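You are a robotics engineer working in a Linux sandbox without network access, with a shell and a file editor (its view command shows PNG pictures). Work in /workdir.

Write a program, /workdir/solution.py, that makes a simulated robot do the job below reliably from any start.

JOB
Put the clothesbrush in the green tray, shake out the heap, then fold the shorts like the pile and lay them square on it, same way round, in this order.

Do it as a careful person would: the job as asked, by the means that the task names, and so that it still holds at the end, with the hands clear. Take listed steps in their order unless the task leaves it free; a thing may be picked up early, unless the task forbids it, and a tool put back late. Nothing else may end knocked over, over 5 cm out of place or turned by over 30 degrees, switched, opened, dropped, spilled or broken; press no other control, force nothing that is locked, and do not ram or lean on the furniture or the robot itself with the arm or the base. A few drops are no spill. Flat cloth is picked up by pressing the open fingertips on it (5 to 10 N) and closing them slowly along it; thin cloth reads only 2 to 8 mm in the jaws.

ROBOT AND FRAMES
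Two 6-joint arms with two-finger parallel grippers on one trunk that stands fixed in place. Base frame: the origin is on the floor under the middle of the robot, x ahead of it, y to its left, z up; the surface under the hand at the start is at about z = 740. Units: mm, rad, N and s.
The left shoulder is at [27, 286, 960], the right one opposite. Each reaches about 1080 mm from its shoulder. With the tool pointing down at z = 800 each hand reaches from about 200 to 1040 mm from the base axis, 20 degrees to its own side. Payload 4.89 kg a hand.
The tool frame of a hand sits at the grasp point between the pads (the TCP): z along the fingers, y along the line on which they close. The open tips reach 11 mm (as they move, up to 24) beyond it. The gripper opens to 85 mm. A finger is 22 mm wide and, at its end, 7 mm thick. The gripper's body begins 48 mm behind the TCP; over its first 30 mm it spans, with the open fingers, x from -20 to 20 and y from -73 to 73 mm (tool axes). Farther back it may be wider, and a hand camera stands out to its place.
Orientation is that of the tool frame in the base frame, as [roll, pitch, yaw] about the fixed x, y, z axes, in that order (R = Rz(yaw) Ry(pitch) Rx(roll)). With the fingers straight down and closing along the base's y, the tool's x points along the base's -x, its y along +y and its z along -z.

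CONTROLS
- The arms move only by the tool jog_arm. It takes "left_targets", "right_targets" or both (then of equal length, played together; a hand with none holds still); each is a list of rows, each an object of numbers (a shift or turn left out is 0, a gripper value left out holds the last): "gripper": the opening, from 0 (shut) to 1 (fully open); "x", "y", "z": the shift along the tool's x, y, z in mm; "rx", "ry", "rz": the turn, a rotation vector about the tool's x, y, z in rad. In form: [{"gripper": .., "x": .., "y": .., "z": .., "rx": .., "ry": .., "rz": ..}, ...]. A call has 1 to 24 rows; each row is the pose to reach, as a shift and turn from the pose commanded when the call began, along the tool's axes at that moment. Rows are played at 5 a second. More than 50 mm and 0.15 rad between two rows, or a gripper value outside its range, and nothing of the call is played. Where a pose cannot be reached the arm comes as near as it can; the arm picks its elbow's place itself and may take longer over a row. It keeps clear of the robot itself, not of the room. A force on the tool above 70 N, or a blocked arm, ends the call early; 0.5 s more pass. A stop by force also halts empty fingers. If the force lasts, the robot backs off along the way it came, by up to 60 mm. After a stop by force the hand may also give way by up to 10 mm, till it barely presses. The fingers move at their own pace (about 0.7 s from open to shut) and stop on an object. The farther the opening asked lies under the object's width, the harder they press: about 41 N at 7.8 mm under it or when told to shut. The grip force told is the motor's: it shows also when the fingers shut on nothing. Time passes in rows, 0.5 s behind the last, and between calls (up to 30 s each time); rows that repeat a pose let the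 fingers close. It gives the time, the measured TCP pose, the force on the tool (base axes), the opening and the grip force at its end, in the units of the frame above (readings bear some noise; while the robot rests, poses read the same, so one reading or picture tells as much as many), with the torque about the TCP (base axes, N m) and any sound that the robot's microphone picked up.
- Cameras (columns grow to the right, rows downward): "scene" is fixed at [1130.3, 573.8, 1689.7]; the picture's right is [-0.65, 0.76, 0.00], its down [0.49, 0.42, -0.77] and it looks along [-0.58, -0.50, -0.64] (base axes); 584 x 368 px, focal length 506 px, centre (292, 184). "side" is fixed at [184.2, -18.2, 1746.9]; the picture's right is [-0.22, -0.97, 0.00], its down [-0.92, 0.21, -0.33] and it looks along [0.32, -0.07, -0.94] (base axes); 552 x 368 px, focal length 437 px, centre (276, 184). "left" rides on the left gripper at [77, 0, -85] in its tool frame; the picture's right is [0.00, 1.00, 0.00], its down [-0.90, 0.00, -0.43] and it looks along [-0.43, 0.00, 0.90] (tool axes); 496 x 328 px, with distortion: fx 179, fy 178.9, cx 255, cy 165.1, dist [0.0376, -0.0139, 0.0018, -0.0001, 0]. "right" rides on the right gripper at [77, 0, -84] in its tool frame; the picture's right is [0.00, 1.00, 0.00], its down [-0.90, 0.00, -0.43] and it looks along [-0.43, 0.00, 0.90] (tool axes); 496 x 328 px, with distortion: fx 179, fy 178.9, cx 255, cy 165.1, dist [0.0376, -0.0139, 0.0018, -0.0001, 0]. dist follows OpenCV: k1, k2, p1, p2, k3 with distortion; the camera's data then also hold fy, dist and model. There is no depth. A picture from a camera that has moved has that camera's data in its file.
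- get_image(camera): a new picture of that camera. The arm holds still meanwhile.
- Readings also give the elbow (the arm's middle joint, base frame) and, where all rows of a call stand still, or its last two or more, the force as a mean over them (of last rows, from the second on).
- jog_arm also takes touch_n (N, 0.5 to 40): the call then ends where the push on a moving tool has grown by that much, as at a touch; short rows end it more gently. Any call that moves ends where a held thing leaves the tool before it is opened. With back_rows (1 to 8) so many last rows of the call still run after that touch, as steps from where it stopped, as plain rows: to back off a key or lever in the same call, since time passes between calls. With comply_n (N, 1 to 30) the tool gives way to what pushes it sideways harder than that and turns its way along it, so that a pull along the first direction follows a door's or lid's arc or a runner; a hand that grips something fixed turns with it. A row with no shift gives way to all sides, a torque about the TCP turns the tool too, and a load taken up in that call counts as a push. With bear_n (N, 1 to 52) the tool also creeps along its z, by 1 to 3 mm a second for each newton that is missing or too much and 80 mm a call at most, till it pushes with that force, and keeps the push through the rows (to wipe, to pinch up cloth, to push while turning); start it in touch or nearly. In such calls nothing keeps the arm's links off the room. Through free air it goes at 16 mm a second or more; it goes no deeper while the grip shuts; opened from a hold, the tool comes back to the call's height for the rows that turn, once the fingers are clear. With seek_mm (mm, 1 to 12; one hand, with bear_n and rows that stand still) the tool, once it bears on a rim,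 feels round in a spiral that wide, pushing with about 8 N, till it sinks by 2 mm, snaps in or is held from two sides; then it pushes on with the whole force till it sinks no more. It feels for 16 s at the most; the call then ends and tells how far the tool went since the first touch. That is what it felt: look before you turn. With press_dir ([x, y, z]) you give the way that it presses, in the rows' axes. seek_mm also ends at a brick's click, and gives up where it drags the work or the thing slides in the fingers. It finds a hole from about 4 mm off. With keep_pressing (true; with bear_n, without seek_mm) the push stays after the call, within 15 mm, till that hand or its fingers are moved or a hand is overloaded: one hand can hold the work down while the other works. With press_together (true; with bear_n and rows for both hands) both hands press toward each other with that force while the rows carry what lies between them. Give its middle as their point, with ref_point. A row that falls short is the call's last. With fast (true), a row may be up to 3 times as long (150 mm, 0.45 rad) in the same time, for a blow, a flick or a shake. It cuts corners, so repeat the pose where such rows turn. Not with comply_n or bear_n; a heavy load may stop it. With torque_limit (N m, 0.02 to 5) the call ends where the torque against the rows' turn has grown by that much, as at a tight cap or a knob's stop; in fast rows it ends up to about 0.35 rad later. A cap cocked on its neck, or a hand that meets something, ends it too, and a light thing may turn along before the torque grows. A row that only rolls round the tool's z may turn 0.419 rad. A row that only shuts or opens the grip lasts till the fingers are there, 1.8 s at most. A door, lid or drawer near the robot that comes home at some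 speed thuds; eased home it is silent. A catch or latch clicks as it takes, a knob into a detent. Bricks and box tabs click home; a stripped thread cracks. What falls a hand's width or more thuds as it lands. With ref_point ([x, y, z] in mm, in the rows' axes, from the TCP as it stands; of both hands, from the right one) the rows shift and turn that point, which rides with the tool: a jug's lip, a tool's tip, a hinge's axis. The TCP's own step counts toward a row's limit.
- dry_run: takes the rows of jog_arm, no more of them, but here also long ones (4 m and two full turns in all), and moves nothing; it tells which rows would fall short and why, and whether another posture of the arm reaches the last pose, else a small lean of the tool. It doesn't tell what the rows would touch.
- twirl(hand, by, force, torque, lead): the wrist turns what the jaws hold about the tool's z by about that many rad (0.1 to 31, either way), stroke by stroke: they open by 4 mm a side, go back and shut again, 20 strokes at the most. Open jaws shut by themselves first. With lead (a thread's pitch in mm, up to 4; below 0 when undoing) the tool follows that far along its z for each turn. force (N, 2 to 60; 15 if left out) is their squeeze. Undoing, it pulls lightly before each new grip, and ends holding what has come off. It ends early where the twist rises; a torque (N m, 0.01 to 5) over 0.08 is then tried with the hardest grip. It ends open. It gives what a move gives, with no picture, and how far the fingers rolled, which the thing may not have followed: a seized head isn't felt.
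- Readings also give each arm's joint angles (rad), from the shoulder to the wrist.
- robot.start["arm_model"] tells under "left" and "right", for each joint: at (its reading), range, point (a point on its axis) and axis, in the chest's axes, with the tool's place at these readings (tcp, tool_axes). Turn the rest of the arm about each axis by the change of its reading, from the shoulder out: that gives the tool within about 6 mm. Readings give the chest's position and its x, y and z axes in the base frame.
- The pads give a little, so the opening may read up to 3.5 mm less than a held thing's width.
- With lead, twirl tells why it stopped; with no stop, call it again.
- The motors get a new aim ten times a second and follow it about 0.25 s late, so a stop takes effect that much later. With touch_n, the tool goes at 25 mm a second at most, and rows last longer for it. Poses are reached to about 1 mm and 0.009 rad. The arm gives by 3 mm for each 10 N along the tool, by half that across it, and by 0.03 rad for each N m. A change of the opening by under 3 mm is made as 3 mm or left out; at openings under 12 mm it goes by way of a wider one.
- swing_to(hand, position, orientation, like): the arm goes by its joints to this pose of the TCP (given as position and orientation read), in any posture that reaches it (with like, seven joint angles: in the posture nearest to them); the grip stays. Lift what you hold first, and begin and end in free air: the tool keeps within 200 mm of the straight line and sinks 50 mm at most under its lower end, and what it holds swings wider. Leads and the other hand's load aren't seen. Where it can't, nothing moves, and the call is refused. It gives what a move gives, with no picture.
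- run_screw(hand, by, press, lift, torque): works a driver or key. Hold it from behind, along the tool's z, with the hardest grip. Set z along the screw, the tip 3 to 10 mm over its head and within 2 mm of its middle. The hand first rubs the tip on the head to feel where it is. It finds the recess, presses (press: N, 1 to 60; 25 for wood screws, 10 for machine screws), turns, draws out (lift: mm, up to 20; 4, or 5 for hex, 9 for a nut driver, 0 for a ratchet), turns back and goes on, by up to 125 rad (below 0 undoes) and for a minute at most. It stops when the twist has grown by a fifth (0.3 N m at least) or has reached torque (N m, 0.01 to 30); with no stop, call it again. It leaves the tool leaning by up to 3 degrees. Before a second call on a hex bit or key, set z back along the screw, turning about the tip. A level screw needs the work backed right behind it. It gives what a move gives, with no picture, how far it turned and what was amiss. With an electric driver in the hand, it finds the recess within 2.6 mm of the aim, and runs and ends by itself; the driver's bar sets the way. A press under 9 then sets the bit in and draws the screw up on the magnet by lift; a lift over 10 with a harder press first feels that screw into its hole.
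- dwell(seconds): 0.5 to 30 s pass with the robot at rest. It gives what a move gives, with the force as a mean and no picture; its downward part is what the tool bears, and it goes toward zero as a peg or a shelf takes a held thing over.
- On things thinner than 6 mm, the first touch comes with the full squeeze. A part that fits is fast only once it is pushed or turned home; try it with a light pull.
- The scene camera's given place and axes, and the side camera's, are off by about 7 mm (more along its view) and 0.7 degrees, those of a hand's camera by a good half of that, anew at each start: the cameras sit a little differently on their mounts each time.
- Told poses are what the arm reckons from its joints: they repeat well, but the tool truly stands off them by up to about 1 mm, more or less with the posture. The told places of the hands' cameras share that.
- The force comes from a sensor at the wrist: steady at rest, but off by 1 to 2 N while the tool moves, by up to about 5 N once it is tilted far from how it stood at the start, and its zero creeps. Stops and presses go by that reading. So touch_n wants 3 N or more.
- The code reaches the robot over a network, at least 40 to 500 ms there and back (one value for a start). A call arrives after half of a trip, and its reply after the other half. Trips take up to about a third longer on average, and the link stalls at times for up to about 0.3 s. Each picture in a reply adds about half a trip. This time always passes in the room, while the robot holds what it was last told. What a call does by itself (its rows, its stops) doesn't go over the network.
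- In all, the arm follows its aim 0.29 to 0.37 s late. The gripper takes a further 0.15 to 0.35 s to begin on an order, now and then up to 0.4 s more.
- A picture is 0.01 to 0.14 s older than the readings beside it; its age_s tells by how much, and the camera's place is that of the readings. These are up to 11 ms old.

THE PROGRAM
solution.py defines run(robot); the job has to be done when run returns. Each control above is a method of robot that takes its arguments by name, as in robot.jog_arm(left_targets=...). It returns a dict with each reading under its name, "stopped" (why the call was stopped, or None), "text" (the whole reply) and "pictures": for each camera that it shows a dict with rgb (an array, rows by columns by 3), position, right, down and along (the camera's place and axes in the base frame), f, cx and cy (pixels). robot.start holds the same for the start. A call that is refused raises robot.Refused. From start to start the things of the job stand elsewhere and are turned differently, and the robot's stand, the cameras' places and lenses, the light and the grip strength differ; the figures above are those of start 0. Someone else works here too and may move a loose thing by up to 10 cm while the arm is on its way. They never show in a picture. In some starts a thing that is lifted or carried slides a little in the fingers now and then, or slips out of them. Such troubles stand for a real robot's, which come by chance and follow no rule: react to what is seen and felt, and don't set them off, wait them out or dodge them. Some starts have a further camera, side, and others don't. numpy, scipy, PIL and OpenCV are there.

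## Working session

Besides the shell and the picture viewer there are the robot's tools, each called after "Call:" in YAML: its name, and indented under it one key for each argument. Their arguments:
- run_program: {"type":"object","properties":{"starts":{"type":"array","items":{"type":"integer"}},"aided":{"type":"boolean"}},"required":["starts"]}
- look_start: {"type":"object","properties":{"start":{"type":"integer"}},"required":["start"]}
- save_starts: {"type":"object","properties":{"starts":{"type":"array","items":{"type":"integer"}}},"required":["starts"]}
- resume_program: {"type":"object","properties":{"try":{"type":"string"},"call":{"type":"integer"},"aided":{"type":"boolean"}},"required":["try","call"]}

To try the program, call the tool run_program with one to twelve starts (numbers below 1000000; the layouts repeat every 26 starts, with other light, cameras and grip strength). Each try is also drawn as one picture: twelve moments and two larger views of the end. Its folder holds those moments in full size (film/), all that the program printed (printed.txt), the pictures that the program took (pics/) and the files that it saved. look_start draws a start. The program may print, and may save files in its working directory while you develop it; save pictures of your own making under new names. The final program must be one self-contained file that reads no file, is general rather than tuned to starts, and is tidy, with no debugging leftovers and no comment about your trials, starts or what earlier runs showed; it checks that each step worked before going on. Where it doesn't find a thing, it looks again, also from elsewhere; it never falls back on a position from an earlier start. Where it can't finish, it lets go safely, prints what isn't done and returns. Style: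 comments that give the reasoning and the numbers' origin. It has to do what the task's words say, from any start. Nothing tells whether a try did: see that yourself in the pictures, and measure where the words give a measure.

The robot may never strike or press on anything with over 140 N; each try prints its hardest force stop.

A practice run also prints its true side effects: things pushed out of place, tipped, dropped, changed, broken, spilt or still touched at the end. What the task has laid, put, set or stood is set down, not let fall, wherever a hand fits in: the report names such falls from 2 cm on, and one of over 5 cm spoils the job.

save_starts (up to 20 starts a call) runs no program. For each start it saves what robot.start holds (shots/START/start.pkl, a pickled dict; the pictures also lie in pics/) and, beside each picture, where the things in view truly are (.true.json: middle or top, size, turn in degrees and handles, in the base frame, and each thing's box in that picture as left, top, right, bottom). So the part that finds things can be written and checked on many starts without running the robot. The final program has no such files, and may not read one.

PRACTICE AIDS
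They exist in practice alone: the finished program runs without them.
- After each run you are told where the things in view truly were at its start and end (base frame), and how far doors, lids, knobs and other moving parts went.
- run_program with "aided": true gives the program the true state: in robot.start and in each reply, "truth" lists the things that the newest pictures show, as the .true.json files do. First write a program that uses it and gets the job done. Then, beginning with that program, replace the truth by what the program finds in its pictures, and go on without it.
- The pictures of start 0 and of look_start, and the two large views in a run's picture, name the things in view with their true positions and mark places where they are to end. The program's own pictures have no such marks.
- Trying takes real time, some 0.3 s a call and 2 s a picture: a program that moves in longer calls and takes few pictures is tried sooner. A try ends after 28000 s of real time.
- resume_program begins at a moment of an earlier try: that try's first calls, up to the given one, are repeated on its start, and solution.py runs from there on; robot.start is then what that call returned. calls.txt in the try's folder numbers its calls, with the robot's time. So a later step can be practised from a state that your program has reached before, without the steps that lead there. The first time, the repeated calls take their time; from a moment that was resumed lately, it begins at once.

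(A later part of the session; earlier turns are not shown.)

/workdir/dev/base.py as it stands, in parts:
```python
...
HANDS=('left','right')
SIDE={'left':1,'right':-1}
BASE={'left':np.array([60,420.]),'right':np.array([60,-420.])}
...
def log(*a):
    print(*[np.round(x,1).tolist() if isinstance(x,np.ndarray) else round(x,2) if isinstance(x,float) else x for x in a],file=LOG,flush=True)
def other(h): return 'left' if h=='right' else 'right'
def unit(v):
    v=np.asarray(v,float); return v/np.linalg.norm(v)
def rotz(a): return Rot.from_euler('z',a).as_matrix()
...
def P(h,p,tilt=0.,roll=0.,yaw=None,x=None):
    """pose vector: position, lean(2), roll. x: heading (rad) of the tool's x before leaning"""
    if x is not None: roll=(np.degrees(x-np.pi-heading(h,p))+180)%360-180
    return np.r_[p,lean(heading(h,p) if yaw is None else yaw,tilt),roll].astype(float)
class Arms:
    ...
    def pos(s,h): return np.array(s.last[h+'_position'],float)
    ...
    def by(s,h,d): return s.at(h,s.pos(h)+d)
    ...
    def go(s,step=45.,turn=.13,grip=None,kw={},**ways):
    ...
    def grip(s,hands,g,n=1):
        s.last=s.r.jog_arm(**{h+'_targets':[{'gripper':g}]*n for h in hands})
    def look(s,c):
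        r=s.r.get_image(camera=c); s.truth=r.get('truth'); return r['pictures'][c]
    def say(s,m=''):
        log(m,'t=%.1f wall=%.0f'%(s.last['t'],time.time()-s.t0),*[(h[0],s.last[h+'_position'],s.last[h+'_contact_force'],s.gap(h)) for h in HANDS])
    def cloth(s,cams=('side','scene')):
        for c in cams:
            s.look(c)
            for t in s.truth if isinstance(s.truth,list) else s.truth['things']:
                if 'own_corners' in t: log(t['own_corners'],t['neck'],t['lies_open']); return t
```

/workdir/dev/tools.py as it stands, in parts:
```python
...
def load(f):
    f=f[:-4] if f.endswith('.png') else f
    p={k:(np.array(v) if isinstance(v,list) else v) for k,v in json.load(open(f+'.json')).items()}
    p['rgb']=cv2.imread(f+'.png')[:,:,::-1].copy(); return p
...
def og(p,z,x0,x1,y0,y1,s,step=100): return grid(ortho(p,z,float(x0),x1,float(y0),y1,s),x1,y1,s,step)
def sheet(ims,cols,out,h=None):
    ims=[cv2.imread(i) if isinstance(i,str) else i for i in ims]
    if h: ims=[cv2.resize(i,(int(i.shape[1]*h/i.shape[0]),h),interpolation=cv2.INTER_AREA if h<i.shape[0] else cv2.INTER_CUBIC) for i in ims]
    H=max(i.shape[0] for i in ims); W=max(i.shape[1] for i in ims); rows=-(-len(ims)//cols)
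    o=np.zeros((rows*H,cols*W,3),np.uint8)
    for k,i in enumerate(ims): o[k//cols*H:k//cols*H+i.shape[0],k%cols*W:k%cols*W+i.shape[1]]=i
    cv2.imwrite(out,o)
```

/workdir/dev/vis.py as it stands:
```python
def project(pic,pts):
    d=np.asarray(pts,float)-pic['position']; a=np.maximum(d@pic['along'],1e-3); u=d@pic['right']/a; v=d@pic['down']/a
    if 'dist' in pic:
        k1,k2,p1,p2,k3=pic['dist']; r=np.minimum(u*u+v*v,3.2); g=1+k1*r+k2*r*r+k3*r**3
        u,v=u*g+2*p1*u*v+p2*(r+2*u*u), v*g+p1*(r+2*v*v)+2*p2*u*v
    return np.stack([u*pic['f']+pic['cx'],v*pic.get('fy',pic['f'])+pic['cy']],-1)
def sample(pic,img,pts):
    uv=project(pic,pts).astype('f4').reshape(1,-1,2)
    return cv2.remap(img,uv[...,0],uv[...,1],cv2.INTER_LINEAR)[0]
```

```bash
cd /workdir/dev; for d in $(ls -d ../runs/* | tail -4); do echo $d; grep -v '^\[\[\|force on the tool changed' $d/log.txt | cut -c1-170; done
```

```text
../runs/009_start11
brush t=5.4 wall=4 ('l', [570.5, 238.7, 1077.6], [0.0, -0.1, -0.1], 85.3) ('r', [780.5, -9.8, 768.2], [0.0, 0.2, 0.8], 39.7)
pinched t=21.5 wall=46 ('l', [383.6, 261.1, 770.2], [1.1, 1.3, 7.4], 4.3) ('r', [517.0, -404.2, 941.0], [-0.2, 0.3, -0.3], 59.9)
right hand out of reach, approached as far as the arm can: row 11 (row 11: joint 3 at its end (1 is at the shoulder); short by 4.0 mm and 0.0 rad)
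stopped: stopped in row 12 (right hand): the force on the tool passed its limit at 73 N (the readings are from after the stop) (hand on the other arm); the commanded pose
pinched t=34.1 wall=106 ('l', [370.3, 476.0, 930.7], [0.2, 0.3, -3.0], 4.1) ('r', [402.0, 415.7, 883.2], [0.4, -1.5, 0.6], 0.0)
x0 {'left': np.float64(-2.915), 'right': np.float64(-0.66)} {'left': array([327.21098696, 239.86445618,   0.        ,   0.        ,
        -0.        ,  59.77572459]), 'right': array([ 351.20721392, -103.29757711,    0.        ,    0.        ,
          0.        ,  -71.2327424 ])}
RESULT plain [290.2, 315.1] [462.2, 435.8] 0.42 4.1 0.0 54.0 213.66
RESULT slack [197.3, 247.2] [457.7, 446.1] 0.34 3.5 0.0 67.3 282.52
RESULT tw+ [261.1, 291.5] [462.1, 443.2] 0.34 3.5 0.0 82.3 362.46
RESULT tw- [252.3, 292.0] [458.5, 436.2] 0.35 3.5 0.0 95.4 438.69
RESULT fling [239.9, 279.7] [321.3, 326.1] 0.24 3.5 0.0 105.5 503.6
RESULT zig [243.3, 282.5] [458.9, 443.6] 0.3 3.5 0.0 118.8 577.83
RESULT fast [238.0, 271.2] [462.5, 446.8] 0.3 3.5 0.0 131.8 649.07
RESULT fling [232.1, 254.4] [303.7, 300.3] 0.23 3.5 0.0 143.4 713.55
../runs/009_start24
brush t=7.1 wall=5 ('l', [672.8, 240.9, 990.5], [-0.2, 0.2, 0.5], 85.2) ('r', [698.0, -114.0, 769.4], [-0.1, 0.1, 0.9], 39.9)
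pinched t=28.9 wall=58 ('l', [316.2, 242.1, 770.0], [2.9, 1.7, 6.3], 3.3) ('r', [421.9, -474.8, 923.0], [0.1, 0.0, -0.4], 59.7)
pinched t=42.6 wall=121 ('l', [384.3, 432.0, 920.5], [-0.5, -0.1, -0.2], 3.3) ('r', [321.4, 244.6, 766.9], [2.5, 0.5, 6.1], 6.0)
x0 {'left': np.float64(2.929), 'right': np.float64(-0.995)} {'left': array([277.31477224, 147.56005989,   0.        ,   0.        ,
        -0.        ,  78.04988783]), 'right': array([ 295.31834118, -195.96850006,    0.        ,    0.        ,
          0.        ,  -62.58314688])}
RESULT plain [-152.5, 270.2] [372.2, 446.4] 0.74 3.3 6.0 61.5 219.81
RESULT slack [-73.9, 122.6] [401.4, 453.7] 0.6 3.3 5.1 76.2 285.47
RESULT tw+ [-200.2, 194.8] [346.7, 452.5] 0.67 2.7 5.7 90.9 355.26
RESULT tw- [-99.0, 210.0] [402.1, 448.3] 0.65 2.7 4.8 105.6 439.94
RESULT fling [-148.2, 149.1] [329.4, 330.9] 0.64 2.7 5.1 117.2 510.49
RESULT zig [-147.9, 259.7] [360.4, 436.9] 0.73 2.7 4.8 132.1 590.79
RESULT fast [-135.4, 258.7] [409.2, 435.8] 0.74 2.7 4.8 144.6 656.85
RESULT fling [-135.3, 224.6] [331.1, 341.9] 0.64 2.7 4.8 156.4 721.7
../runs/009_start4
brush t=6.1 wall=4 ('l', [644.2, 255.0, 996.3], [-0.2, 0.3, -0.5], 85.1) ('r', [762.6, -146.0, 768.6], [-0.1, 0.0, -0.2], 40.0)
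pinched t=24.2 wall=45 ('l', [371.6, 235.5, 770.3], [2.1, 1.7, 8.0], 4.4) ('r', [511.2, -472.1, 922.7], [0.0, 0.2, -0.2], 59.6)
right hand out of reach, approached as far as the arm can: row 10 (row 10: the arm would meet the other arm; short by 26.0 mm and 0.052 rad)
stopped: stopped in row 11 (left hand): the force on the tool passed its limit at 79 N (the readings are from after the stop) (hand on the other arm); the commanded pose 
pinched t=37.8 wall=106 ('l', [440.0, 440.2, 925.6], [0.1, 1.9, -5.8], 3.9) ('r', [467.6, 376.4, 872.7], [1.0, -2.3, 5.5], 3.9)
x0 {'left': np.float64(2.957), 'right': np.float64(-1.0419999999999998)} {'left': array([355.        , 147.        ,   0.        ,   0.        ,
        -0.        ,  69.36256765]), 'right': array([ 355.        , -197.        ,    0.        ,    0.        ,
          0.        ,  -62.00104058])}
RESULT plain [-101.0, 227.0] [347.0, 425.0] 0.76 2.8 2.3 57.3 216.97
RESULT slack [-22.0, 241.0] [328.0, 456.0] 0.71 2.8 2.3 72.8 298.8
RESULT tw+ [-136.0, 253.0] [337.0, 455.0] 0.79 2.8 2.3 87.5 373.14
RESULT tw- [-28.0, 238.0] [337.0, 456.0] 0.72 2.8 2.3 103.9 471.87
RESULT fling [-82.0, 168.0] [349.0, 252.0] 0.66 2.8 2.3 114.3 539.26
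RESULT zig [-31.0, 255.0] [341.0, 454.0] 0.75 2.8 2.3 128.8 623.48
RESULT fast [-44.0, 247.0] [347.0, 452.0] 0.75 2.8 2.3 142.7 701.65
RESULT fling [-104.0, 216.0] [347.0, 344.0] 0.72 2.8 2.3 154.5 768.67
../runs/009_start9
brush t=6.0 wall=4 ('l', [713.1, 348.5, 981.8], [-0.2, -0.2, 0.1], 85.2) ('r', [862.9, 7.5, 769.2], [0.4, 0.2, 0.3], 39.6)
pinched t=22.7 wall=39 ('l', [468.2, 405.3, 770.4], [3.6, 2.0, 7.5], 3.2) ('r', [633.8, -327.4, 923.6], [0.6, 0.0, -0.4], 59.6)
right hand out of reach, approached as far as the arm can: row 17 (row 17: joint 3 at its end (1 is at the shoulder); short by 16.0 mm and 0.017 rad)
pinched t=34.5 wall=88 ('l', [550.6, 587.9, 921.7], [0.3, -0.4, -0.4], 2.8) ('r', [473.9, 392.7, 821.7], [0.0, 0.0, 0.0], 0.0)
x0 {'left': np.float64(2.857), 'right': np.float64(-1.088)} {'left': array([453.        , 314.        ,   0.        ,   0.        ,
        -0.        ,  41.91449928]), 'right': array([453.        , -30.        ,   0.        ,   0.        ,
         0.        , -76.51995982])}
RESULT plain [127.0, 189.0] [318.0, 443.0] 0.39 3.2 0.0 53.7 181.98
RESULT slack [147.0, 179.0] [323.0, 429.0] 0.41 3.2 0.0 67.0 245.98
RESULT tw+ [134.0, 294.0] [342.0, 440.0] 0.46 3.2 0.0 82.1 314.74
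RESULT tw- [145.0, 237.0] [329.0, 444.0] 0.41 3.2 0.0 97.2 387.08
RESULT fling [120.0, 226.0] [306.0, 295.0] 0.26 3.2 0.0 110.3 460.44
RESULT zig [184.0, 217.0] [378.0, 435.0] 0.32 3.2 0.0 126.4 548.39
RESULT fast [174.0, 209.0] [386.0, 441.0] 0.34 3.2 0.0 139.4 614.58
RESULT fling [162.0, 209.0] [322.0, 318.0] 0.26 3.2 0.0 151.5 676.01
```

```bash
cd /workdir/dev; python3 -c "
from tools import *
R=[og(load(f),750,260,900,-400,400,1.7) for s in (24,4) for f in sorted(glob.glob(f'../runs/009_start{s}/pics/*side.png'))[-8:]]
sheet(R[:12],4,'../v/a.png')
"; cat ../runs/009_start24/calls.txt | head -12; ls ../runs/009_start24/film
```

```text
1 0.2 s get_image
2 0.7 s get_image
3 5.1 s jog_arm
4 7.1 s jog_arm
5 12.3 s jog_arm
6 14.1 s jog_arm
7 15.7 s jog_arm
8 17.6 s jog_arm
9 21.0 s jog_arm
10 22.7 s jog_arm
11 28.9 s jog_arm
12 31.5 s jog_arm
00_0s.png
01_7s.png
02_18s.png
03_38s.png
04_51s.png
05_62s.png
06_76s.png
07_91s.png
08_106s.png
09_132s.png
10_149s.png
11_161s.png
```

View /workdir/v/a.png

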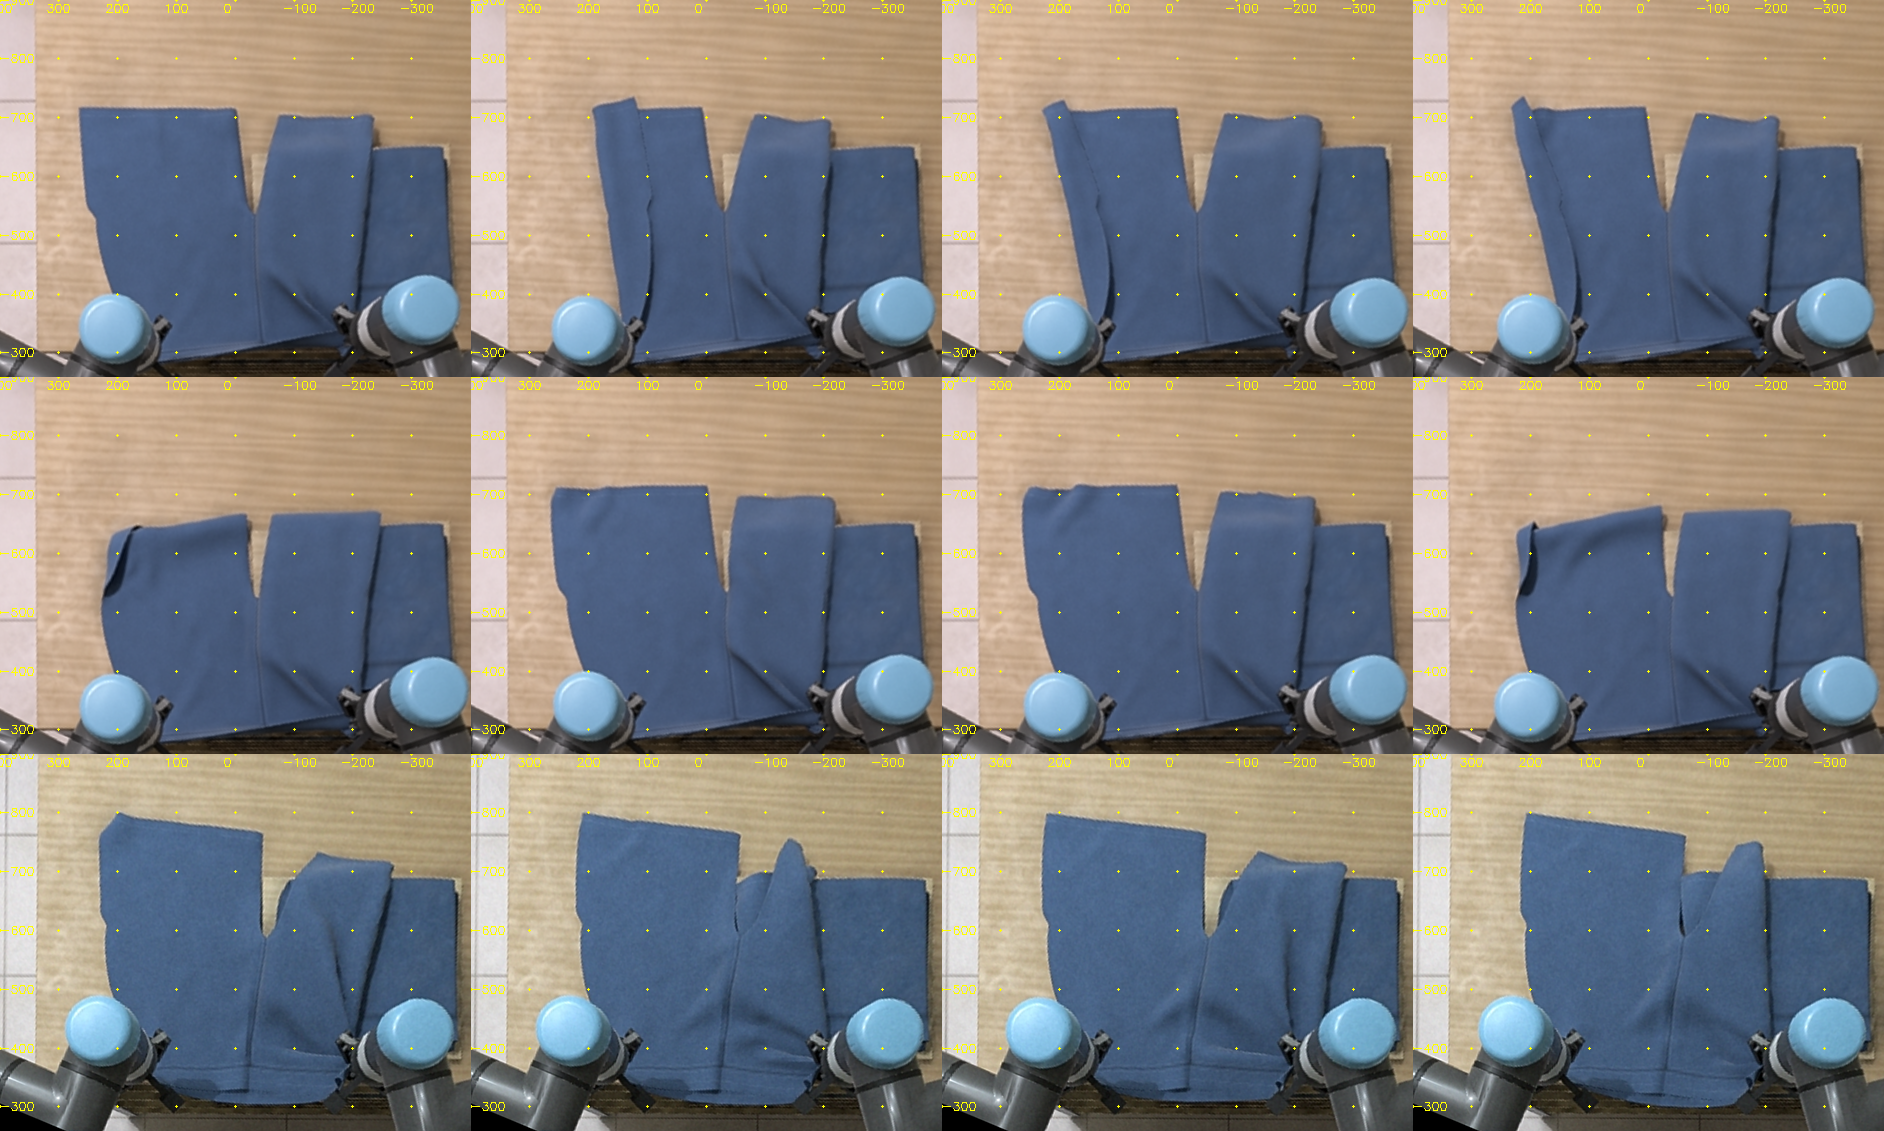

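View /workdir/runs/009_start24/film.png

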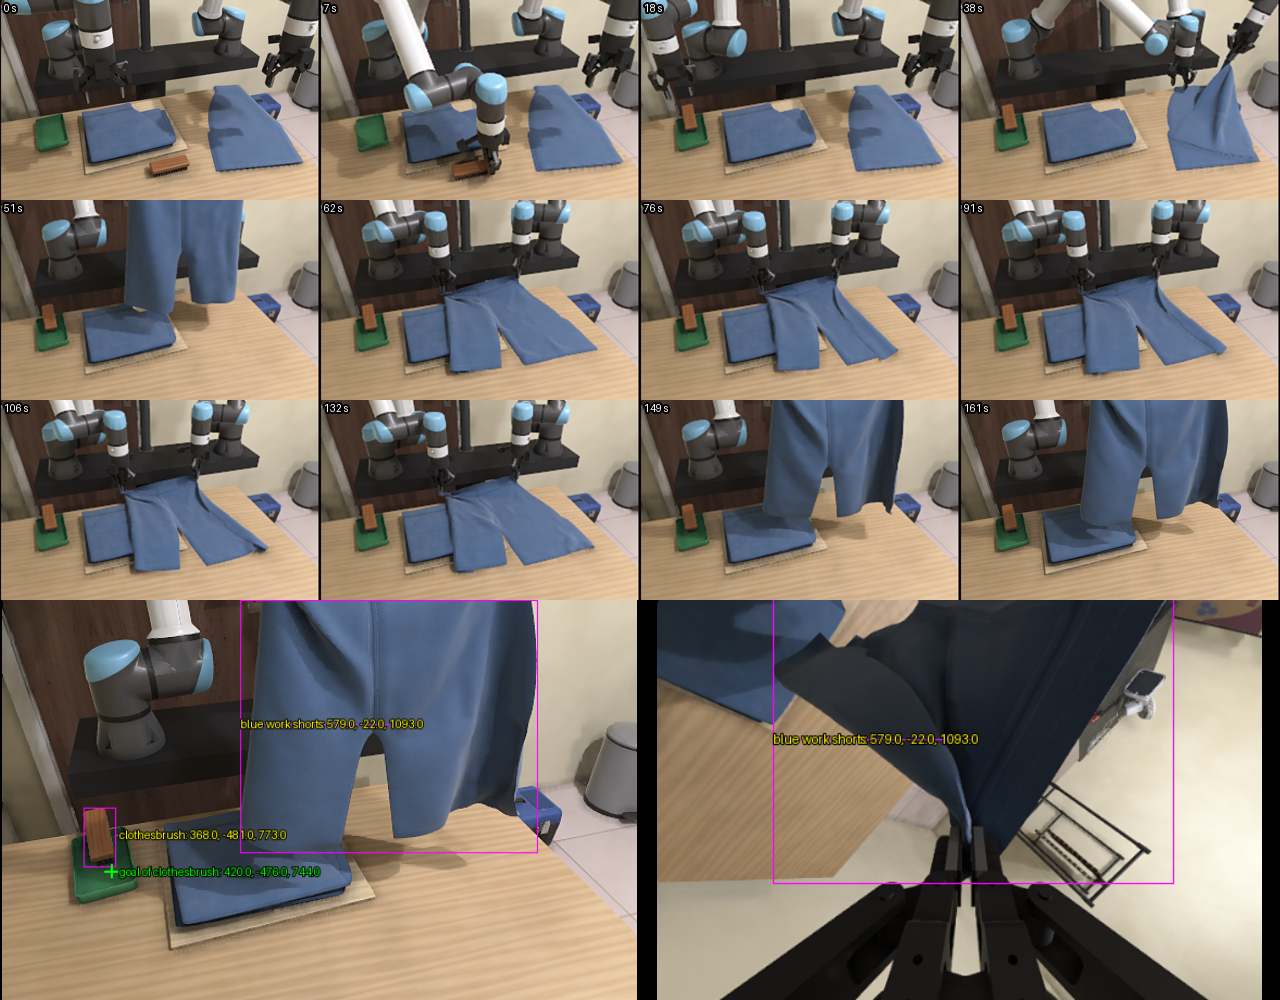

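```bash
cd /workdir
cat > dev/e7.py <<'E'
Z=np.array([0,0,1.])
def things(A):
    T={}
    for c in ('side','scene'):
        A.look(c)
        for t in A.truth if isinstance(A.truth,list) else A.truth['things']:
            if t['name'] not in T or t.get('centre',[0,0,0])[2]>T[t['name']].get('centre',[0,0,0])[2]: T[t['name']]=t
    return T
def ang(v): return np.arctan2(v[1],v[0])
def flat(p): return np.array([p[0],p[1],0.])
def flip(h,p,x):
    q=P(h,p,x=x); return x if abs(q[5])<=90 else x+np.pi
def need(h,p):
    r=np.linalg.norm(np.asarray(p)[:2]-BASE[h]); return float(np.interp(r,[880,960,1010,1040],[0,20,35,48]))
def pinch(A,hands,op,force=7):
    for h in hands: A.go(**{h:A.by(h,[0,0,-45])},kw=dict(touch_n=5))
    A.last=A.r.jog_arm(**{h+'_targets':[{'gripper':float(g)} for g in np.linspace(op,0,4)] for h in hands},bear_n=force); A.say('pinched')
def seq(L): return {h:[l[h] for l in L] for h in L[0]}
QUICK=dict(step=70,turn=.36,kw=dict(fast=True))
FAST=dict(step=140,turn=.4,kw=dict(fast=True))
def top(A,p,h='left'):
    A.go(**QUICK,**{h:P(h,flat(p)+[-60,0,1270],-5,x=np.pi,yaw=0),other(h):P(other(h),[450,-SIDE[h]*480,1150])},grip={'left':1,'right':1}); A.look(h); return A.cloth(['side'])
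def run(robot):
    A=Arms(robot)
    A.go(**QUICK,left=P('left',[560,260,1300],-5,x=np.pi,yaw=0),right=P('right',[560,-260,1300],-5,x=np.pi,yaw=0)); A.look('left'); A.look('right')
    T=things(A); b=np.array(T['clothesbrush']['centre']); x=flip('right',b,np.radians(T['clothesbrush']['yaw']))
    A.go(**QUICK,right=P('right',b+130*Z,need('right',b),x=x)); A.look('right')
    T=things(A); b=np.array(T['clothesbrush']['centre']); x=flip('right',b,np.radians(T['clothesbrush']['yaw']))
    A.go(right=[P('right',b+70*Z,x=x),P('right',b+12*Z,x=x)]); A.grip(['right'],.3); A.say('brush')
    t=np.array(T['green tray']['centre']); x=flip('right',t,np.radians(T['green tray']['yaw']+90))
    A.go(right=[A.by('right',120*Z),P('right',t+150*Z,x=x)]); A.look('right'); A.go(right=P('right',t+23*Z,x=x)); A.grip(['right'],.7); A.go(right=A.by('right',200*Z),grip={'right':.7}); A.look('right')
    c=T['blue work shorts']; cc=flat(c['centre']); K=[np.array(k) for k in c['corners'] if k[2]>735]; k=max(K,key=lambda k:k[0]-.5*k[1])
    g=flat(k)+unit(cc-flat(k))*30+800*Z; x=flip('left',g,ang(cc-flat(k)))
    A.go(**QUICK,left=P('left',g+100*Z,x=x),right=P('right',[450,-250,1050],80,165),grip={'left':.6,'right':1}); A.go(left=A.by('left',-105*Z)); pinch(A,['left'],.6)
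    S=np.array([700,0,1630.])
    A.go(step=60,turn=.2,kw=dict(fast=True),left=[P('left',flat(g)+[0,-50,1150],25),P('left',S,92)])
    h='left'
    for k in range(4):
        o=other(h); t=A.cloth(); C=np.array(t['own_corners']); i=C[:,2].argmin(); g=C[i]+22*Z
        d=unit(np.r_[g[:2]-BASE[o],0]); e=np.array([-d[1],d[0],0])
        for s in (-1,1):
            q=S*[1,1,0]-260*(np.cos(.5)*d+s*np.sin(.5)*e)+g[2]*Z-40*Z
            A.go(**QUICK,**{o:P(o,q,100,165*SIDE[h],yaw=ang(S-q))}); A.look(o)
        t=A.cloth(); C=np.array(t['own_corners']); g=C[i]+22*Z
        A.go(**QUICK,**{o:P(o,g-d*110,85,165*SIDE[h],yaw=ang(d))}); A.look(o)
        A.go(**{o:A.at(o,g+d*8)}); A.grip([o],0); A.say('took')
        dist=np.linalg.norm(A.pos(h)-A.pos(o)); log('dist',dist,i)
        M=S*[1,1,0]; Y=np.array([0,1.,0]); r=.42*dist
        def arc(a,zc,roll): return {o:P(o,M+SIDE[o]*r*np.sin(a)*Y+(zc-r*np.cos(a))*Z,80,roll*SIDE[h]),h:P(h,M+SIDE[h]*r*np.sin(a)*Y+(zc+r*np.cos(a))*Z,85,0)}
        A.go(step=55,turn=.3,kw=dict(fast=True),**seq([arc(.6,A.pos(h)[2]-dist/2,130),arc(1.1,1350,60),arc(1.57,1380,0)]))
        if dist>660 and i<2 and np.linalg.norm(C[1-i]-A.pos(h)*0-S)<60: break
        A.go(**seq([arc(2.1,1450,0)])); A.grip([h],1)
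        A.go(step=60,turn=.3,kw=dict(fast=True),**{o:P(o,S,92),h:P(h,[450,SIDE[h]*330,1150],80,165*SIDE[o])})
        h=o
    B=T['plywood board']; by=np.radians(B['yaw']); V=np.array([np.cos(by),np.sin(by),0]); U=np.array([V[1],-V[0],0])
    O=flat(B['centre'])+225*V-160*U; log('O',O,U)
    def both(u,z,w,tilt,tw=0,dz=0):
        R={}
        for h in HANDS:
            p=O+u*U+SIDE[h]*w*V+(z+dz*(h=='right'))*Z; R[h]=P(h,p,max(tilt,need(h,p)),SIDE[h]*tw)
        return R
    A.go(**both(250,1330,290,55,20))
    A.go(**FAST,**seq([both(250+e,1330+d,290,55,20) for e,d in ((80,40),(80,40),(-30,-30),(-30,-30),(80,40),(80,40),(-30,-30),(-30,-30),(0,0))]))
    A.cloth(['scene'])
    A.go(**seq([both(0,1260,290,20,20),both(-10,1190,290,10,20),both(170,1060,290,10,30),both(330,930,285,10,40),both(455,800,280,10,45)]))
    A.cloth(['side'])
    A.go(**seq([both(430,930,210,10,45),both(400,1020,130,10,45),both(400,1040,130,10,45),both(420,990,135,10,45),both(450,880,215,10,45),both(468,775,278,10,45)]))
    A.cloth(['side']); A.grip(HANDS,.6); A.go(left=A.by('left',100*Z),right=A.by('right',100*Z))
    t=top(A,O+240*U); C=np.array(t['own_corners']); H=C[:2][np.argsort(-C[:2]@V)]; W=C[2:][np.argsort(-C[2:]@V)]
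    log('open',(H-O)@np.array([U,V]).T,(W-O)@np.array([U,V]).T)
    # lengthwise fold
    l=unit(flat(H[0]+W[0]-H[1]-W[1])); a=np.array([l[1],-l[0],0])
    g={'left':flat(H[1])+18*l-25*a,'right':flat(W[1])+18*l+22*a}; e={'left':flat(H[0])-18*l-25*a,'right':flat(W[0])-18*l+22*a}
    x={h:flip(h,(g[h]+e[h])/2,ang(a)) for h in HANDS}
    def pose(h,p,side=0):
        q=P(h,p,need(h,p),x=x[h]); q[3:5]+=side*l[:2]; return q
    A.go(**QUICK,**{h:pose(h,g[h]+900*Z) for h in HANDS},grip={h:.6 for h in HANDS}); A.go(**{h:pose(h,g[h]+(790+10*(h=='right'))*Z) for h in HANDS})
    pinch(A,HANDS,.6)
    def fold(th):
        R={}
        for h in HANDS:
            m=(g[h]+e[h])/2; r=(e[h]-g[h])/2; R[h]=pose(h,m-r*np.cos(th)+(785+.9*np.linalg.norm(r)*np.sin(th))*Z)
            if h=='right': R[h][3:5]+=25*l[:2]*np.sin(th/2)
        return R
    A.go(step=35,**seq([fold(th) for th in np.linspace(.3,np.pi,9)])); A.say('folded'); A.cloth(['side'])
    A.grip(HANDS,.5); A.go(left=A.by('left',100*Z),right=A.by('right',100*Z))
    t=top(A,O+240*U+150*V); C=np.array(t['own_corners']); log('half',(C-O)@np.array([U,V]).T,(np.array(t['neck'])-O)@np.array([U,V]).T)
    # G2
    Hm=flat(C[:2].mean(0)); Wm=flat(C[2:].mean(0)); a=rotz(-np.arctan2(105,484))@unit(Hm-Wm); l=np.array([-a[1],a[0],0])
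    N=Wm-185*l; g={'right':N+282*a+28*l,'left':N+282*a+245*l}
    def pose(h,p,a,l,tl=0):
        q=P(h,p,0,x=ang(l*SIDE[h])); q[3:5]=-SIDE[h]*l[:2]*max(15,need(h,p)*1.2)+tl*a[:2]; return q
    A.go(**QUICK,**{h:pose(h,g[h]+900*Z,a,l) for h in HANDS},grip={h:.85 for h in HANDS}); A.go(**{h:pose(h,g[h]+790*Z,a,l) for h in HANDS})
    pinch(A,HANDS,.85)
    F=things(A)['folded blue shorts']; fy=np.radians(F['yaw']); l2=np.array([np.cos(fy),np.sin(fy),0]); a2=np.array([l2[1],-l2[0],0]); c=flat(F['centre'])
    def at(u,z,tl=0): return {'right':pose('right',c+u*a2-127*l2+z*Z,a2,l2,tl),'left':pose('left',c+u*a2+92*l2+z*Z,a2,l2,tl)}
    A.go(**seq([{h:pose(h,g[h]+z*Z,a,l) for h in HANDS} for z in (900,1100)]+[at(-120,1110)])); A.cloth(['side','scene']); A.look('scene')
    A.go(step=25,**seq([at(-130,1070),at(-70,1000),at(20,915),at(90,850,-10),at(125,820,-15)])); A.say('laid'); A.cloth(['side'])
    A.grip(HANDS,.5); A.go(left=A.by('left',100*Z),right=A.by('right',100*Z))
    t=top(A,c,'right'); log('final',(np.array(t['own_corners']+[t['neck']]+t['corners'])-c)@np.array([a2,l2,Z]).T); A.look('scene'); A.say('end')
E
cat dev/base.py dev/vis.py dev/e7.py > solution.py
```

```text
(no output)
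```

Call:
run_program:
  starts: [0,2,17,21,11]
  aided: true

```text
start 0: the program crashed; ended at 12 s after 11 calls; force stops 0; side effects: clothes brush is still touched; picture: runs/010_start0/film.png
truly, at the start (base frame, mm): clothesbrush middle [715.0, -83.0, 757.0], turned 73.0 degrees; brush tray top [411.0, -414.0, 744.0], turned 93.0 degrees; blue work shorts middle [562.0, 197.0, 773.0], its own corners (two of the hem, then the upper outer ends) [[514.0, 176.0, 742.0], [627.0, 167.0, 741.0], [616.0, 162.0, 769.0], [571.0, 134.0, 742.0]], the middle of its top edge [655.0, 209.0, 788.0], 21% lying open; folded blue shorts middle [481.0, -135.0, 773.0], turned 90.0 degrees; folded blue shorts middle [490.0, -133.0, 757.0], turned 88.0 degrees; plywood board middle [478.0, -140.0, 744.0], turned 89.0 degrees; green tray middle [411.0, -414.0, 751.0], turned 93.0 degrees
truly, at the end (base frame, mm): clothesbrush middle [716.0, -84.0, 757.0], turned 73.0 degrees; brush tray top [411.0, -414.0, 744.0], turned 93.0 degrees; blue work shorts middle [562.0, 197.0, 773.0], its own corners (two of the hem, then the upper outer ends) [[514.0, 176.0, 742.0], [627.0, 167.0, 741.0], [616.0, 162.0, 769.0], [571.0, 134.0, 742.0]], the middle of its top edge [655.0, 209.0, 788.0], 21% lying open; folded blue shorts middle [481.0, -135.0, 773.0], turned 90.0 degrees; plywood board middle [478.0, -140.0, 744.0], turned 89.0 degrees; folded blue shorts middle [490.0, -133.0, 757.0], turned 88.0 degrees; blue job board middle [463.0, -205.0, 485.0], turned 90.0 degrees
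Traceback (most recent call last):
  File "solution.py", line 119, in run
    t=np.array(T['green tray']['centre']); x=flip('right',t,np.radians(T['green tray']['yaw']+90))
               ~^^^^^^^^^^^^^^
KeyError: 'green tray'

start 2: the program crashed; ended at 113 s after 66 calls; force stops 0; side effects: none; picture: runs/010_start2/film.png
truly, at the start (base frame, mm): clothesbrush middle [863.0, -130.0, 757.0], turned 89.0 degrees; brush tray top [617.0, -463.0, 744.0], turned 87.0 degrees; blue work shorts middle [712.0, 147.0, 773.0], its own corners (two of the hem, then the upper outer ends) [[664.0, 126.0, 742.0], [777.0, 117.0, 741.0], [766.0, 112.0, 769.0], [721.0, 84.0, 742.0]], the middle of its top edge [805.0, 159.0, 788.0], 21% lying open; folded blue shorts middle [641.0, -182.0, 773.0], turned 88.0 degrees; folded blue shorts middle [649.0, -184.0, 757.0], turned 85.0 degrees; green tray middle [617.0, -463.0, 751.0], turned 87.0 degrees; plywood board middle [637.0, -187.0, 744.0], turned 86.0 degrees
truly, at the end (base frame, mm): clothesbrush middle [618.0, -463.0, 761.0], turned -3.0 degrees; brush tray top [617.0, -463.0, 744.0], turned 87.0 degrees; blue work shorts middle [794.0, 69.0, 753.0], its own corners (two of the hem, then the upper outer ends) [[967.0, -264.0, 757.0], [992.0, 307.0, 750.0], [609.0, 217.0, 741.0], [558.0, -26.0, 780.0]], the middle of its top edge [601.0, 68.0, 741.0], 67% lying open; plywood board middle [637.0, -187.0, 744.0], turned 86.0 degrees; folded blue shorts middle [641.0, -182.0, 773.0], turned 88.0 degrees; folded blue shorts middle [649.0, -184.0, 757.0], turned 85.0 degrees; green tray middle [617.0, -463.0, 751.0], turned 87.0 degrees
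Traceback (most recent call last):
  File "solution.py", line 174, in run
    A.go(step=35,**seq([fold(th) for th in np.linspace(.3,np.pi,9)])); A.say('folded'); A.cloth(['side'])
    ~~~~^^^^^^^^^^^^^^^^^^^^^^^^^^^^^^^^^^^^^^^^^^^^^^^^^^^^^^^^^^^^^
  File "solution.py", line 65, in go
    s.last=s.r.jog_arm(**a,**kw)
           ~~~~~~~~~~~^^^^^^^^^^
Refused: row 1 steps farther than a row can; nothing moved

start 17: the program crashed; ended at 208 s after 112 calls; force stops 0; side effects: none; picture: runs/010_start17/film.png
truly, at the start (base frame, mm): clothesbrush middle [861.0, 15.0, 757.0], turned 68.0 degrees; brush tray top [629.0, -305.0, 744.0], turned 90.0 degrees; blue work shorts middle [712.0, 297.0, 773.0], its own corners (two of the hem, then the upper outer ends) [[664.0, 276.0, 742.0], [777.0, 267.0, 741.0], [766.0, 262.0, 769.0], [721.0, 234.0, 742.0]], the middle of its top edge [805.0, 309.0, 788.0], 21% lying open; folded blue shorts middle [626.0, -61.0, 773.0], turned 92.0 degrees; folded blue shorts middle [634.0, -59.0, 757.0], turned 90.0 degrees; plywood board middle [622.0, -66.0, 744.0], turned 91.0 degrees; green tray middle [629.0, -305.0, 751.0], turned 90.0 degrees
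truly, at the end (base frame, mm): clothesbrush middle [628.0, -305.0, 761.0], turned 0.0 degrees; brush tray top [629.0, -305.0, 744.0], turned 90.0 degrees; blue work shorts middle [852.0, 428.0, 711.0], its own corners (two of the hem, then the upper outer ends) [[830.0, 487.0, 440.0], [666.0, 511.0, 684.0], [891.0, 233.0, 741.0], [972.0, 373.0, 742.0]], the middle of its top edge [888.0, 283.0, 742.0], 30% lying open; folded blue shorts middle [626.0, -61.0, 773.0], turned 92.0 degrees; folded blue shorts middle [634.0, -59.0, 757.0], turned 90.0 degrees; plywood board middle [622.0, -66.0, 744.0], turned 91.0 degrees; green tray middle [629.0, -305.0, 751.0], turned 90.0 degrees
Traceback (most recent call last):
  File "solution.py", line 186, in run
    A.go(**seq([{h:pose(h,g[h]+z*Z,a,l) for h in HANDS} for z in (900,1100)]+[at(-120,1110)])); A.cloth(['side','scene']); A.look('scene')
    ~~~~^^^^^^^^^^^^^^^^^^^^^^^^^^^^^^^^^^^^^^^^^^^^^^^^^^^^^^^^^^^^^^^^^^^^^^^^^^^^^^^^^^^^^^
  File "solution.py", line 65, in go
    s.last=s.r.jog_arm(**a,**kw)
           ~~~~~~~~~~~^^^^^^^^^^
Refused: row 1 steps farther than a row can; nothing moved

start 21: the program crashed; ended at 9 s after 11 calls; force stops 0; side effects: clothes brush is still touched; picture: runs/010_start21/film.png
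truly, at the start (base frame, mm): clothesbrush middle [754.0, -10.0, 757.0], turned 93.0 degrees; brush tray top [456.0, -361.0, 744.0], turned 90.0 degrees; blue work shorts middle [609.0, 261.0, 773.0], its own corners (two of the hem, then the upper outer ends) [[600.0, 208.0, 741.0], [717.0, 213.0, 741.0], [731.0, 322.0, 743.0], [582.0, 349.0, 743.0]], the middle of its top edge [687.0, 277.0, 741.0], 18% lying open; folded blue shorts middle [530.0, -98.0, 773.0], turned 90.0 degrees; folded blue shorts middle [538.0, -97.0, 757.0], turned 87.0 degrees; plywood board middle [526.0, -104.0, 744.0], turned 89.0 degrees; green tray middle [456.0, -361.0, 751.0], turned 90.0 degrees
truly, at the end (base frame, mm): clothesbrush middle [755.0, -10.0, 757.0], turned 93.0 degrees; brush tray top [456.0, -361.0, 744.0], turned 90.0 degrees; blue work shorts middle [609.0, 261.0, 773.0], its own corners (two of the hem, then the upper outer ends) [[600.0, 208.0, 741.0], [717.0, 213.0, 741.0], [731.0, 322.0, 743.0], [582.0, 349.0, 743.0]], the middle of its top edge [687.0, 277.0, 741.0], 18% lying open; folded blue shorts middle [530.0, -98.0, 773.0], turned 90.0 degrees; plywood board middle [526.0, -104.0, 744.0], turned 89.0 degrees; folded blue shorts middle [538.0, -97.0, 757.0], turned 87.0 degrees
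Traceback (most recent call last):
  File "solution.py", line 119, in run
    t=np.array(T['green tray']['centre']); x=flip('right',t,np.radians(T['green tray']['yaw']+90))
               ~^^^^^^^^^^^^^^
KeyError: 'green tray'

start 11: the program crashed; ended at 10 s after 11 calls; force stops 0; side effects: clothes brush is still touched; picture: runs/010_start11/film.png
truly, at the start (base frame, mm): clothesbrush middle [780.0, -10.0, 757.0], turned 115.0 degrees; brush tray top [517.0, -404.0, 744.0], turned 76.0 degrees; blue work shorts middle [594.0, 352.0, 743.0], its own corners (two of the hem, then the upper outer ends) [[866.0, 230.0, 742.0], [864.0, 240.0, 748.0], [371.0, 246.0, 751.0], [372.0, 242.0, 745.0]], the middle of its top edge [328.0, 436.0, 741.0], 50% lying open; folded blue shorts middle [545.0, -103.0, 773.0], turned 95.0 degrees; folded blue shorts middle [552.0, -104.0, 757.0], turned 92.0 degrees; green tray middle [517.0, -404.0, 751.0], turned 76.0 degrees; plywood board middle [542.0, -108.0, 744.0], turned 94.0 degrees
truly, at the end (base frame, mm): clothesbrush middle [780.0, -9.0, 757.0], turned 115.0 degrees; brush tray top [517.0, -404.0, 744.0], turned 76.0 degrees; blue work shorts middle [594.0, 352.0, 743.0], its own corners (two of the hem, then the upper outer ends) [[866.0, 230.0, 742.0], [864.0, 240.0, 748.0], [371.0, 246.0, 751.0], [372.0, 242.0, 745.0]], the middle of its top edge [328.0, 436.0, 741.0], 50% lying open; folded blue shorts middle [545.0, -103.0, 773.0], turned 95.0 degrees; plywood board middle [542.0, -108.0, 744.0], turned 94.0 degrees; folded blue shorts middle [552.0, -104.0, 757.0], turned 92.0 degrees
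Traceback (most recent call last):
  File "solution.py", line 119, in run
    t=np.array(T['green tray']['centre']); x=flip('right',t,np.radians(T['green tray']['yaw']+90))
               ~^^^^^^^^^^^^^^
KeyError: 'green tray'
```

```bash
cd /workdir/dev; for d in $(ls -d ../runs/* | tail -5); do echo $d; grep -v '^\[\[\|force on the tool changed' $d/log.txt | sed 's/\.0\b//g; s/ hand out of reach, approached as far as the arm can: row [0-9]*//; s/\], \[[^]]*\], \([0-9.]*\))/] \1)/g' | cut -c1-200; done
```

```text
../runs/010_start0
brush t=11.6 wall=10 ('l', [559.7, 260.4, 1299.7] 85.1) ('r', [716, -83.1, 769.3] 39.7)
../runs/010_start11
brush t=10.3 wall=10 ('l', [559.9, 260, 1300.4] 85.3) ('r', [780.4, -9.6, 769.3] 39.7)
../runs/010_start17
brush t=13.9 wall=12 ('l', [559.9, 259.9, 1300] 85.1) ('r', [861.1, 15.3, 768] 39.6)
pinched t=35.1 wall=54 ('l', [835.5, 264, 770.7] 8.1) ('r', [449.9, -249.8, 1050.4] 85.1)
right (row 2: joint 6 at its end (1 is at the shoulder); short by 23 mm and 0.105 rad)
right (row 5: joint 4 at its end (1 is at the shoulder); short by 22 mm and 0.209 rad)
took t=52 wall=120 ('l', [701.7, -2.4, 1625.3] 6.7) ('r', [622.5, 10.3, 1066.6] 2.2)
dist 564.43 0
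left (row 5: joint 4 at its end (1 is at the shoulder); short by 15 mm and 0.14 rad)
left (row 4: joint 6 at its end (1 is at the shoulder); short by 9 mm and 0.087 rad)
took t=79.5 wall=223 ('l', [747.1, 63.2, 1084.9] 3) ('r', [700.1, -0.4, 1631.1] 2.2)
dist 551.9 1
right (row 3: joint 6 at its end (1 is at the shoulder); short by 31 mm and 0.087 rad)
right (row 5: joint 4 at its end (1 is at the shoulder); short by 17 mm and 0.192 rad)
took t=106.4 wall=337 ('l', [700.5, 0.2, 1630.5] 3) ('r', [727.2, 13.7, 1053.9] 3)
dist 577.38 0
left (row 5: joint 4 at its end (1 is at the shoulder); short by 11 mm and 0.105 rad)
left (row 4: joint 6 at its end (1 is at the shoulder); short by 25 mm and 0.209 rad)
took t=129.3 wall=428 ('l', [663, 60.7, 1090.8] 3) ('r', [699.2, -0.1, 1631.4] 3)
dist 545.21 2
O [458.1, 156.2, 0] [1, 0, 0]
right (row 8: joint 3 at its end (1 is at the shoulder); short by 17 mm and 0 rad)
right (row 1: joint 3 at its end (1 is at the shoulder); short by 23 mm and 0 rad)
open [[214.1, 351.1], [377.6, 324.3]] [[517.6, 207.8], [434.2, 69.3]]
right (row 13: joint 3 at its end (1 is at the shoulder); short by 13 mm and 0.017 rad)
right (row 1: joint 3 at its end (1 is at the shoulder); short by 12 mm and 0 rad)
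pinched t=180.2 wall=598 ('l', [798.7, 490.9, 814.6] 51.1) ('r', [896.9, 248.3, 835.3] 50.7)
right (row 1: joint 3 at its end (1 is at the shoulder); short by 35 mm and 0.07 rad)
folded t=181.4 wall=599 ('l', [796.4, 491.6, 804.3] 51.1) ('r', [896.9, 248.3, 835.4] 51.1)
half [[377.6, 324.3], [214.1, 351.1], [434.2, 69.3], [517.6, 207.8]] [432.1, 119.3]
right (row 9: joint 3 at its end (1 is at the shoulder); short by 70 mm and 0.227 rad)
right (row 1: joint 3 at its end (1 is at the shoulder); short by 38 mm and 0.122 rad)
pinched t=204.9 wall=621 ('l', [690.7, 418, 1009.7] 0) ('r', [653.2, 9.8, 981.6] 0)
right (row 1: joint 3 at its end (1 is at the shoulder); short by 6 mm and 0.017 rad)
../runs/010_start2
brush t=12.5 wall=11 ('l', [559.4, 260.3, 1300] 85.3) ('r', [862.5, -130.4, 769.4] 39.7)
pinched t=33 wall=52 ('l', [836.9, 114.7, 770.5] 7.6) ('r', [449.1, -250, 1049.4] 85.3)
right (row 2: joint 6 at its end (1 is at the shoulder); short by 22 mm and 0.087 rad)
right (row 5: joint 4 at its end (1 is at the shoulder); short by 16 mm and 0.175 rad)
took t=49 wall=113 ('l', [705.7, -2.9, 1625.7] 5.9) ('r', [653.1, -60.9, 1064.5] 1.6)
dist 566.64 0
left (row 2: the arm would meet the robot's body; short by 67 mm and 0.297 rad)
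left (row 3: joint 6 at its end (1 is at the shoulder); short by 23 mm and 0.122 rad)
took t=70.3 wall=191 ('l', [731.2, -49.9, 957.4] 2.4) ('r', [699.7, 0.3, 1630.6] 1.6)
dist 675.8 1
O [493.1, 48.6, 0] [1, -0.1, 0]
left (row 8: joint 3 at its end (1 is at the shoulder); short by 7 mm and 0.017 rad)
open [[479.7, 292.6], [494.6, -278.8]] [[103.9, 176.1], [70, -69.9]]
left (row 8: joint 3 at its end (1 is at the shoulder); short by 64 mm and 0.105 rad)
left (row 1: joint 3 at its end (1 is at the shoulder); short by 20 mm and 0.017 rad)
pinched t=111.2 wall=307 ('l', [917.4, -209.4, 871.4] 0) ('r', [581.5, -8.9, 821.6] 0)
left (row 1: joint 3 at its end (1 is at the shoulder); short by 20 mm and 0.052 rad)
../runs/010_start21
brush t=9.4 wall=9 ('l', [559.6, 260.1, 1299.6] 85.1) ('r', [754.5, -10.2, 768.8] 39.6)
```

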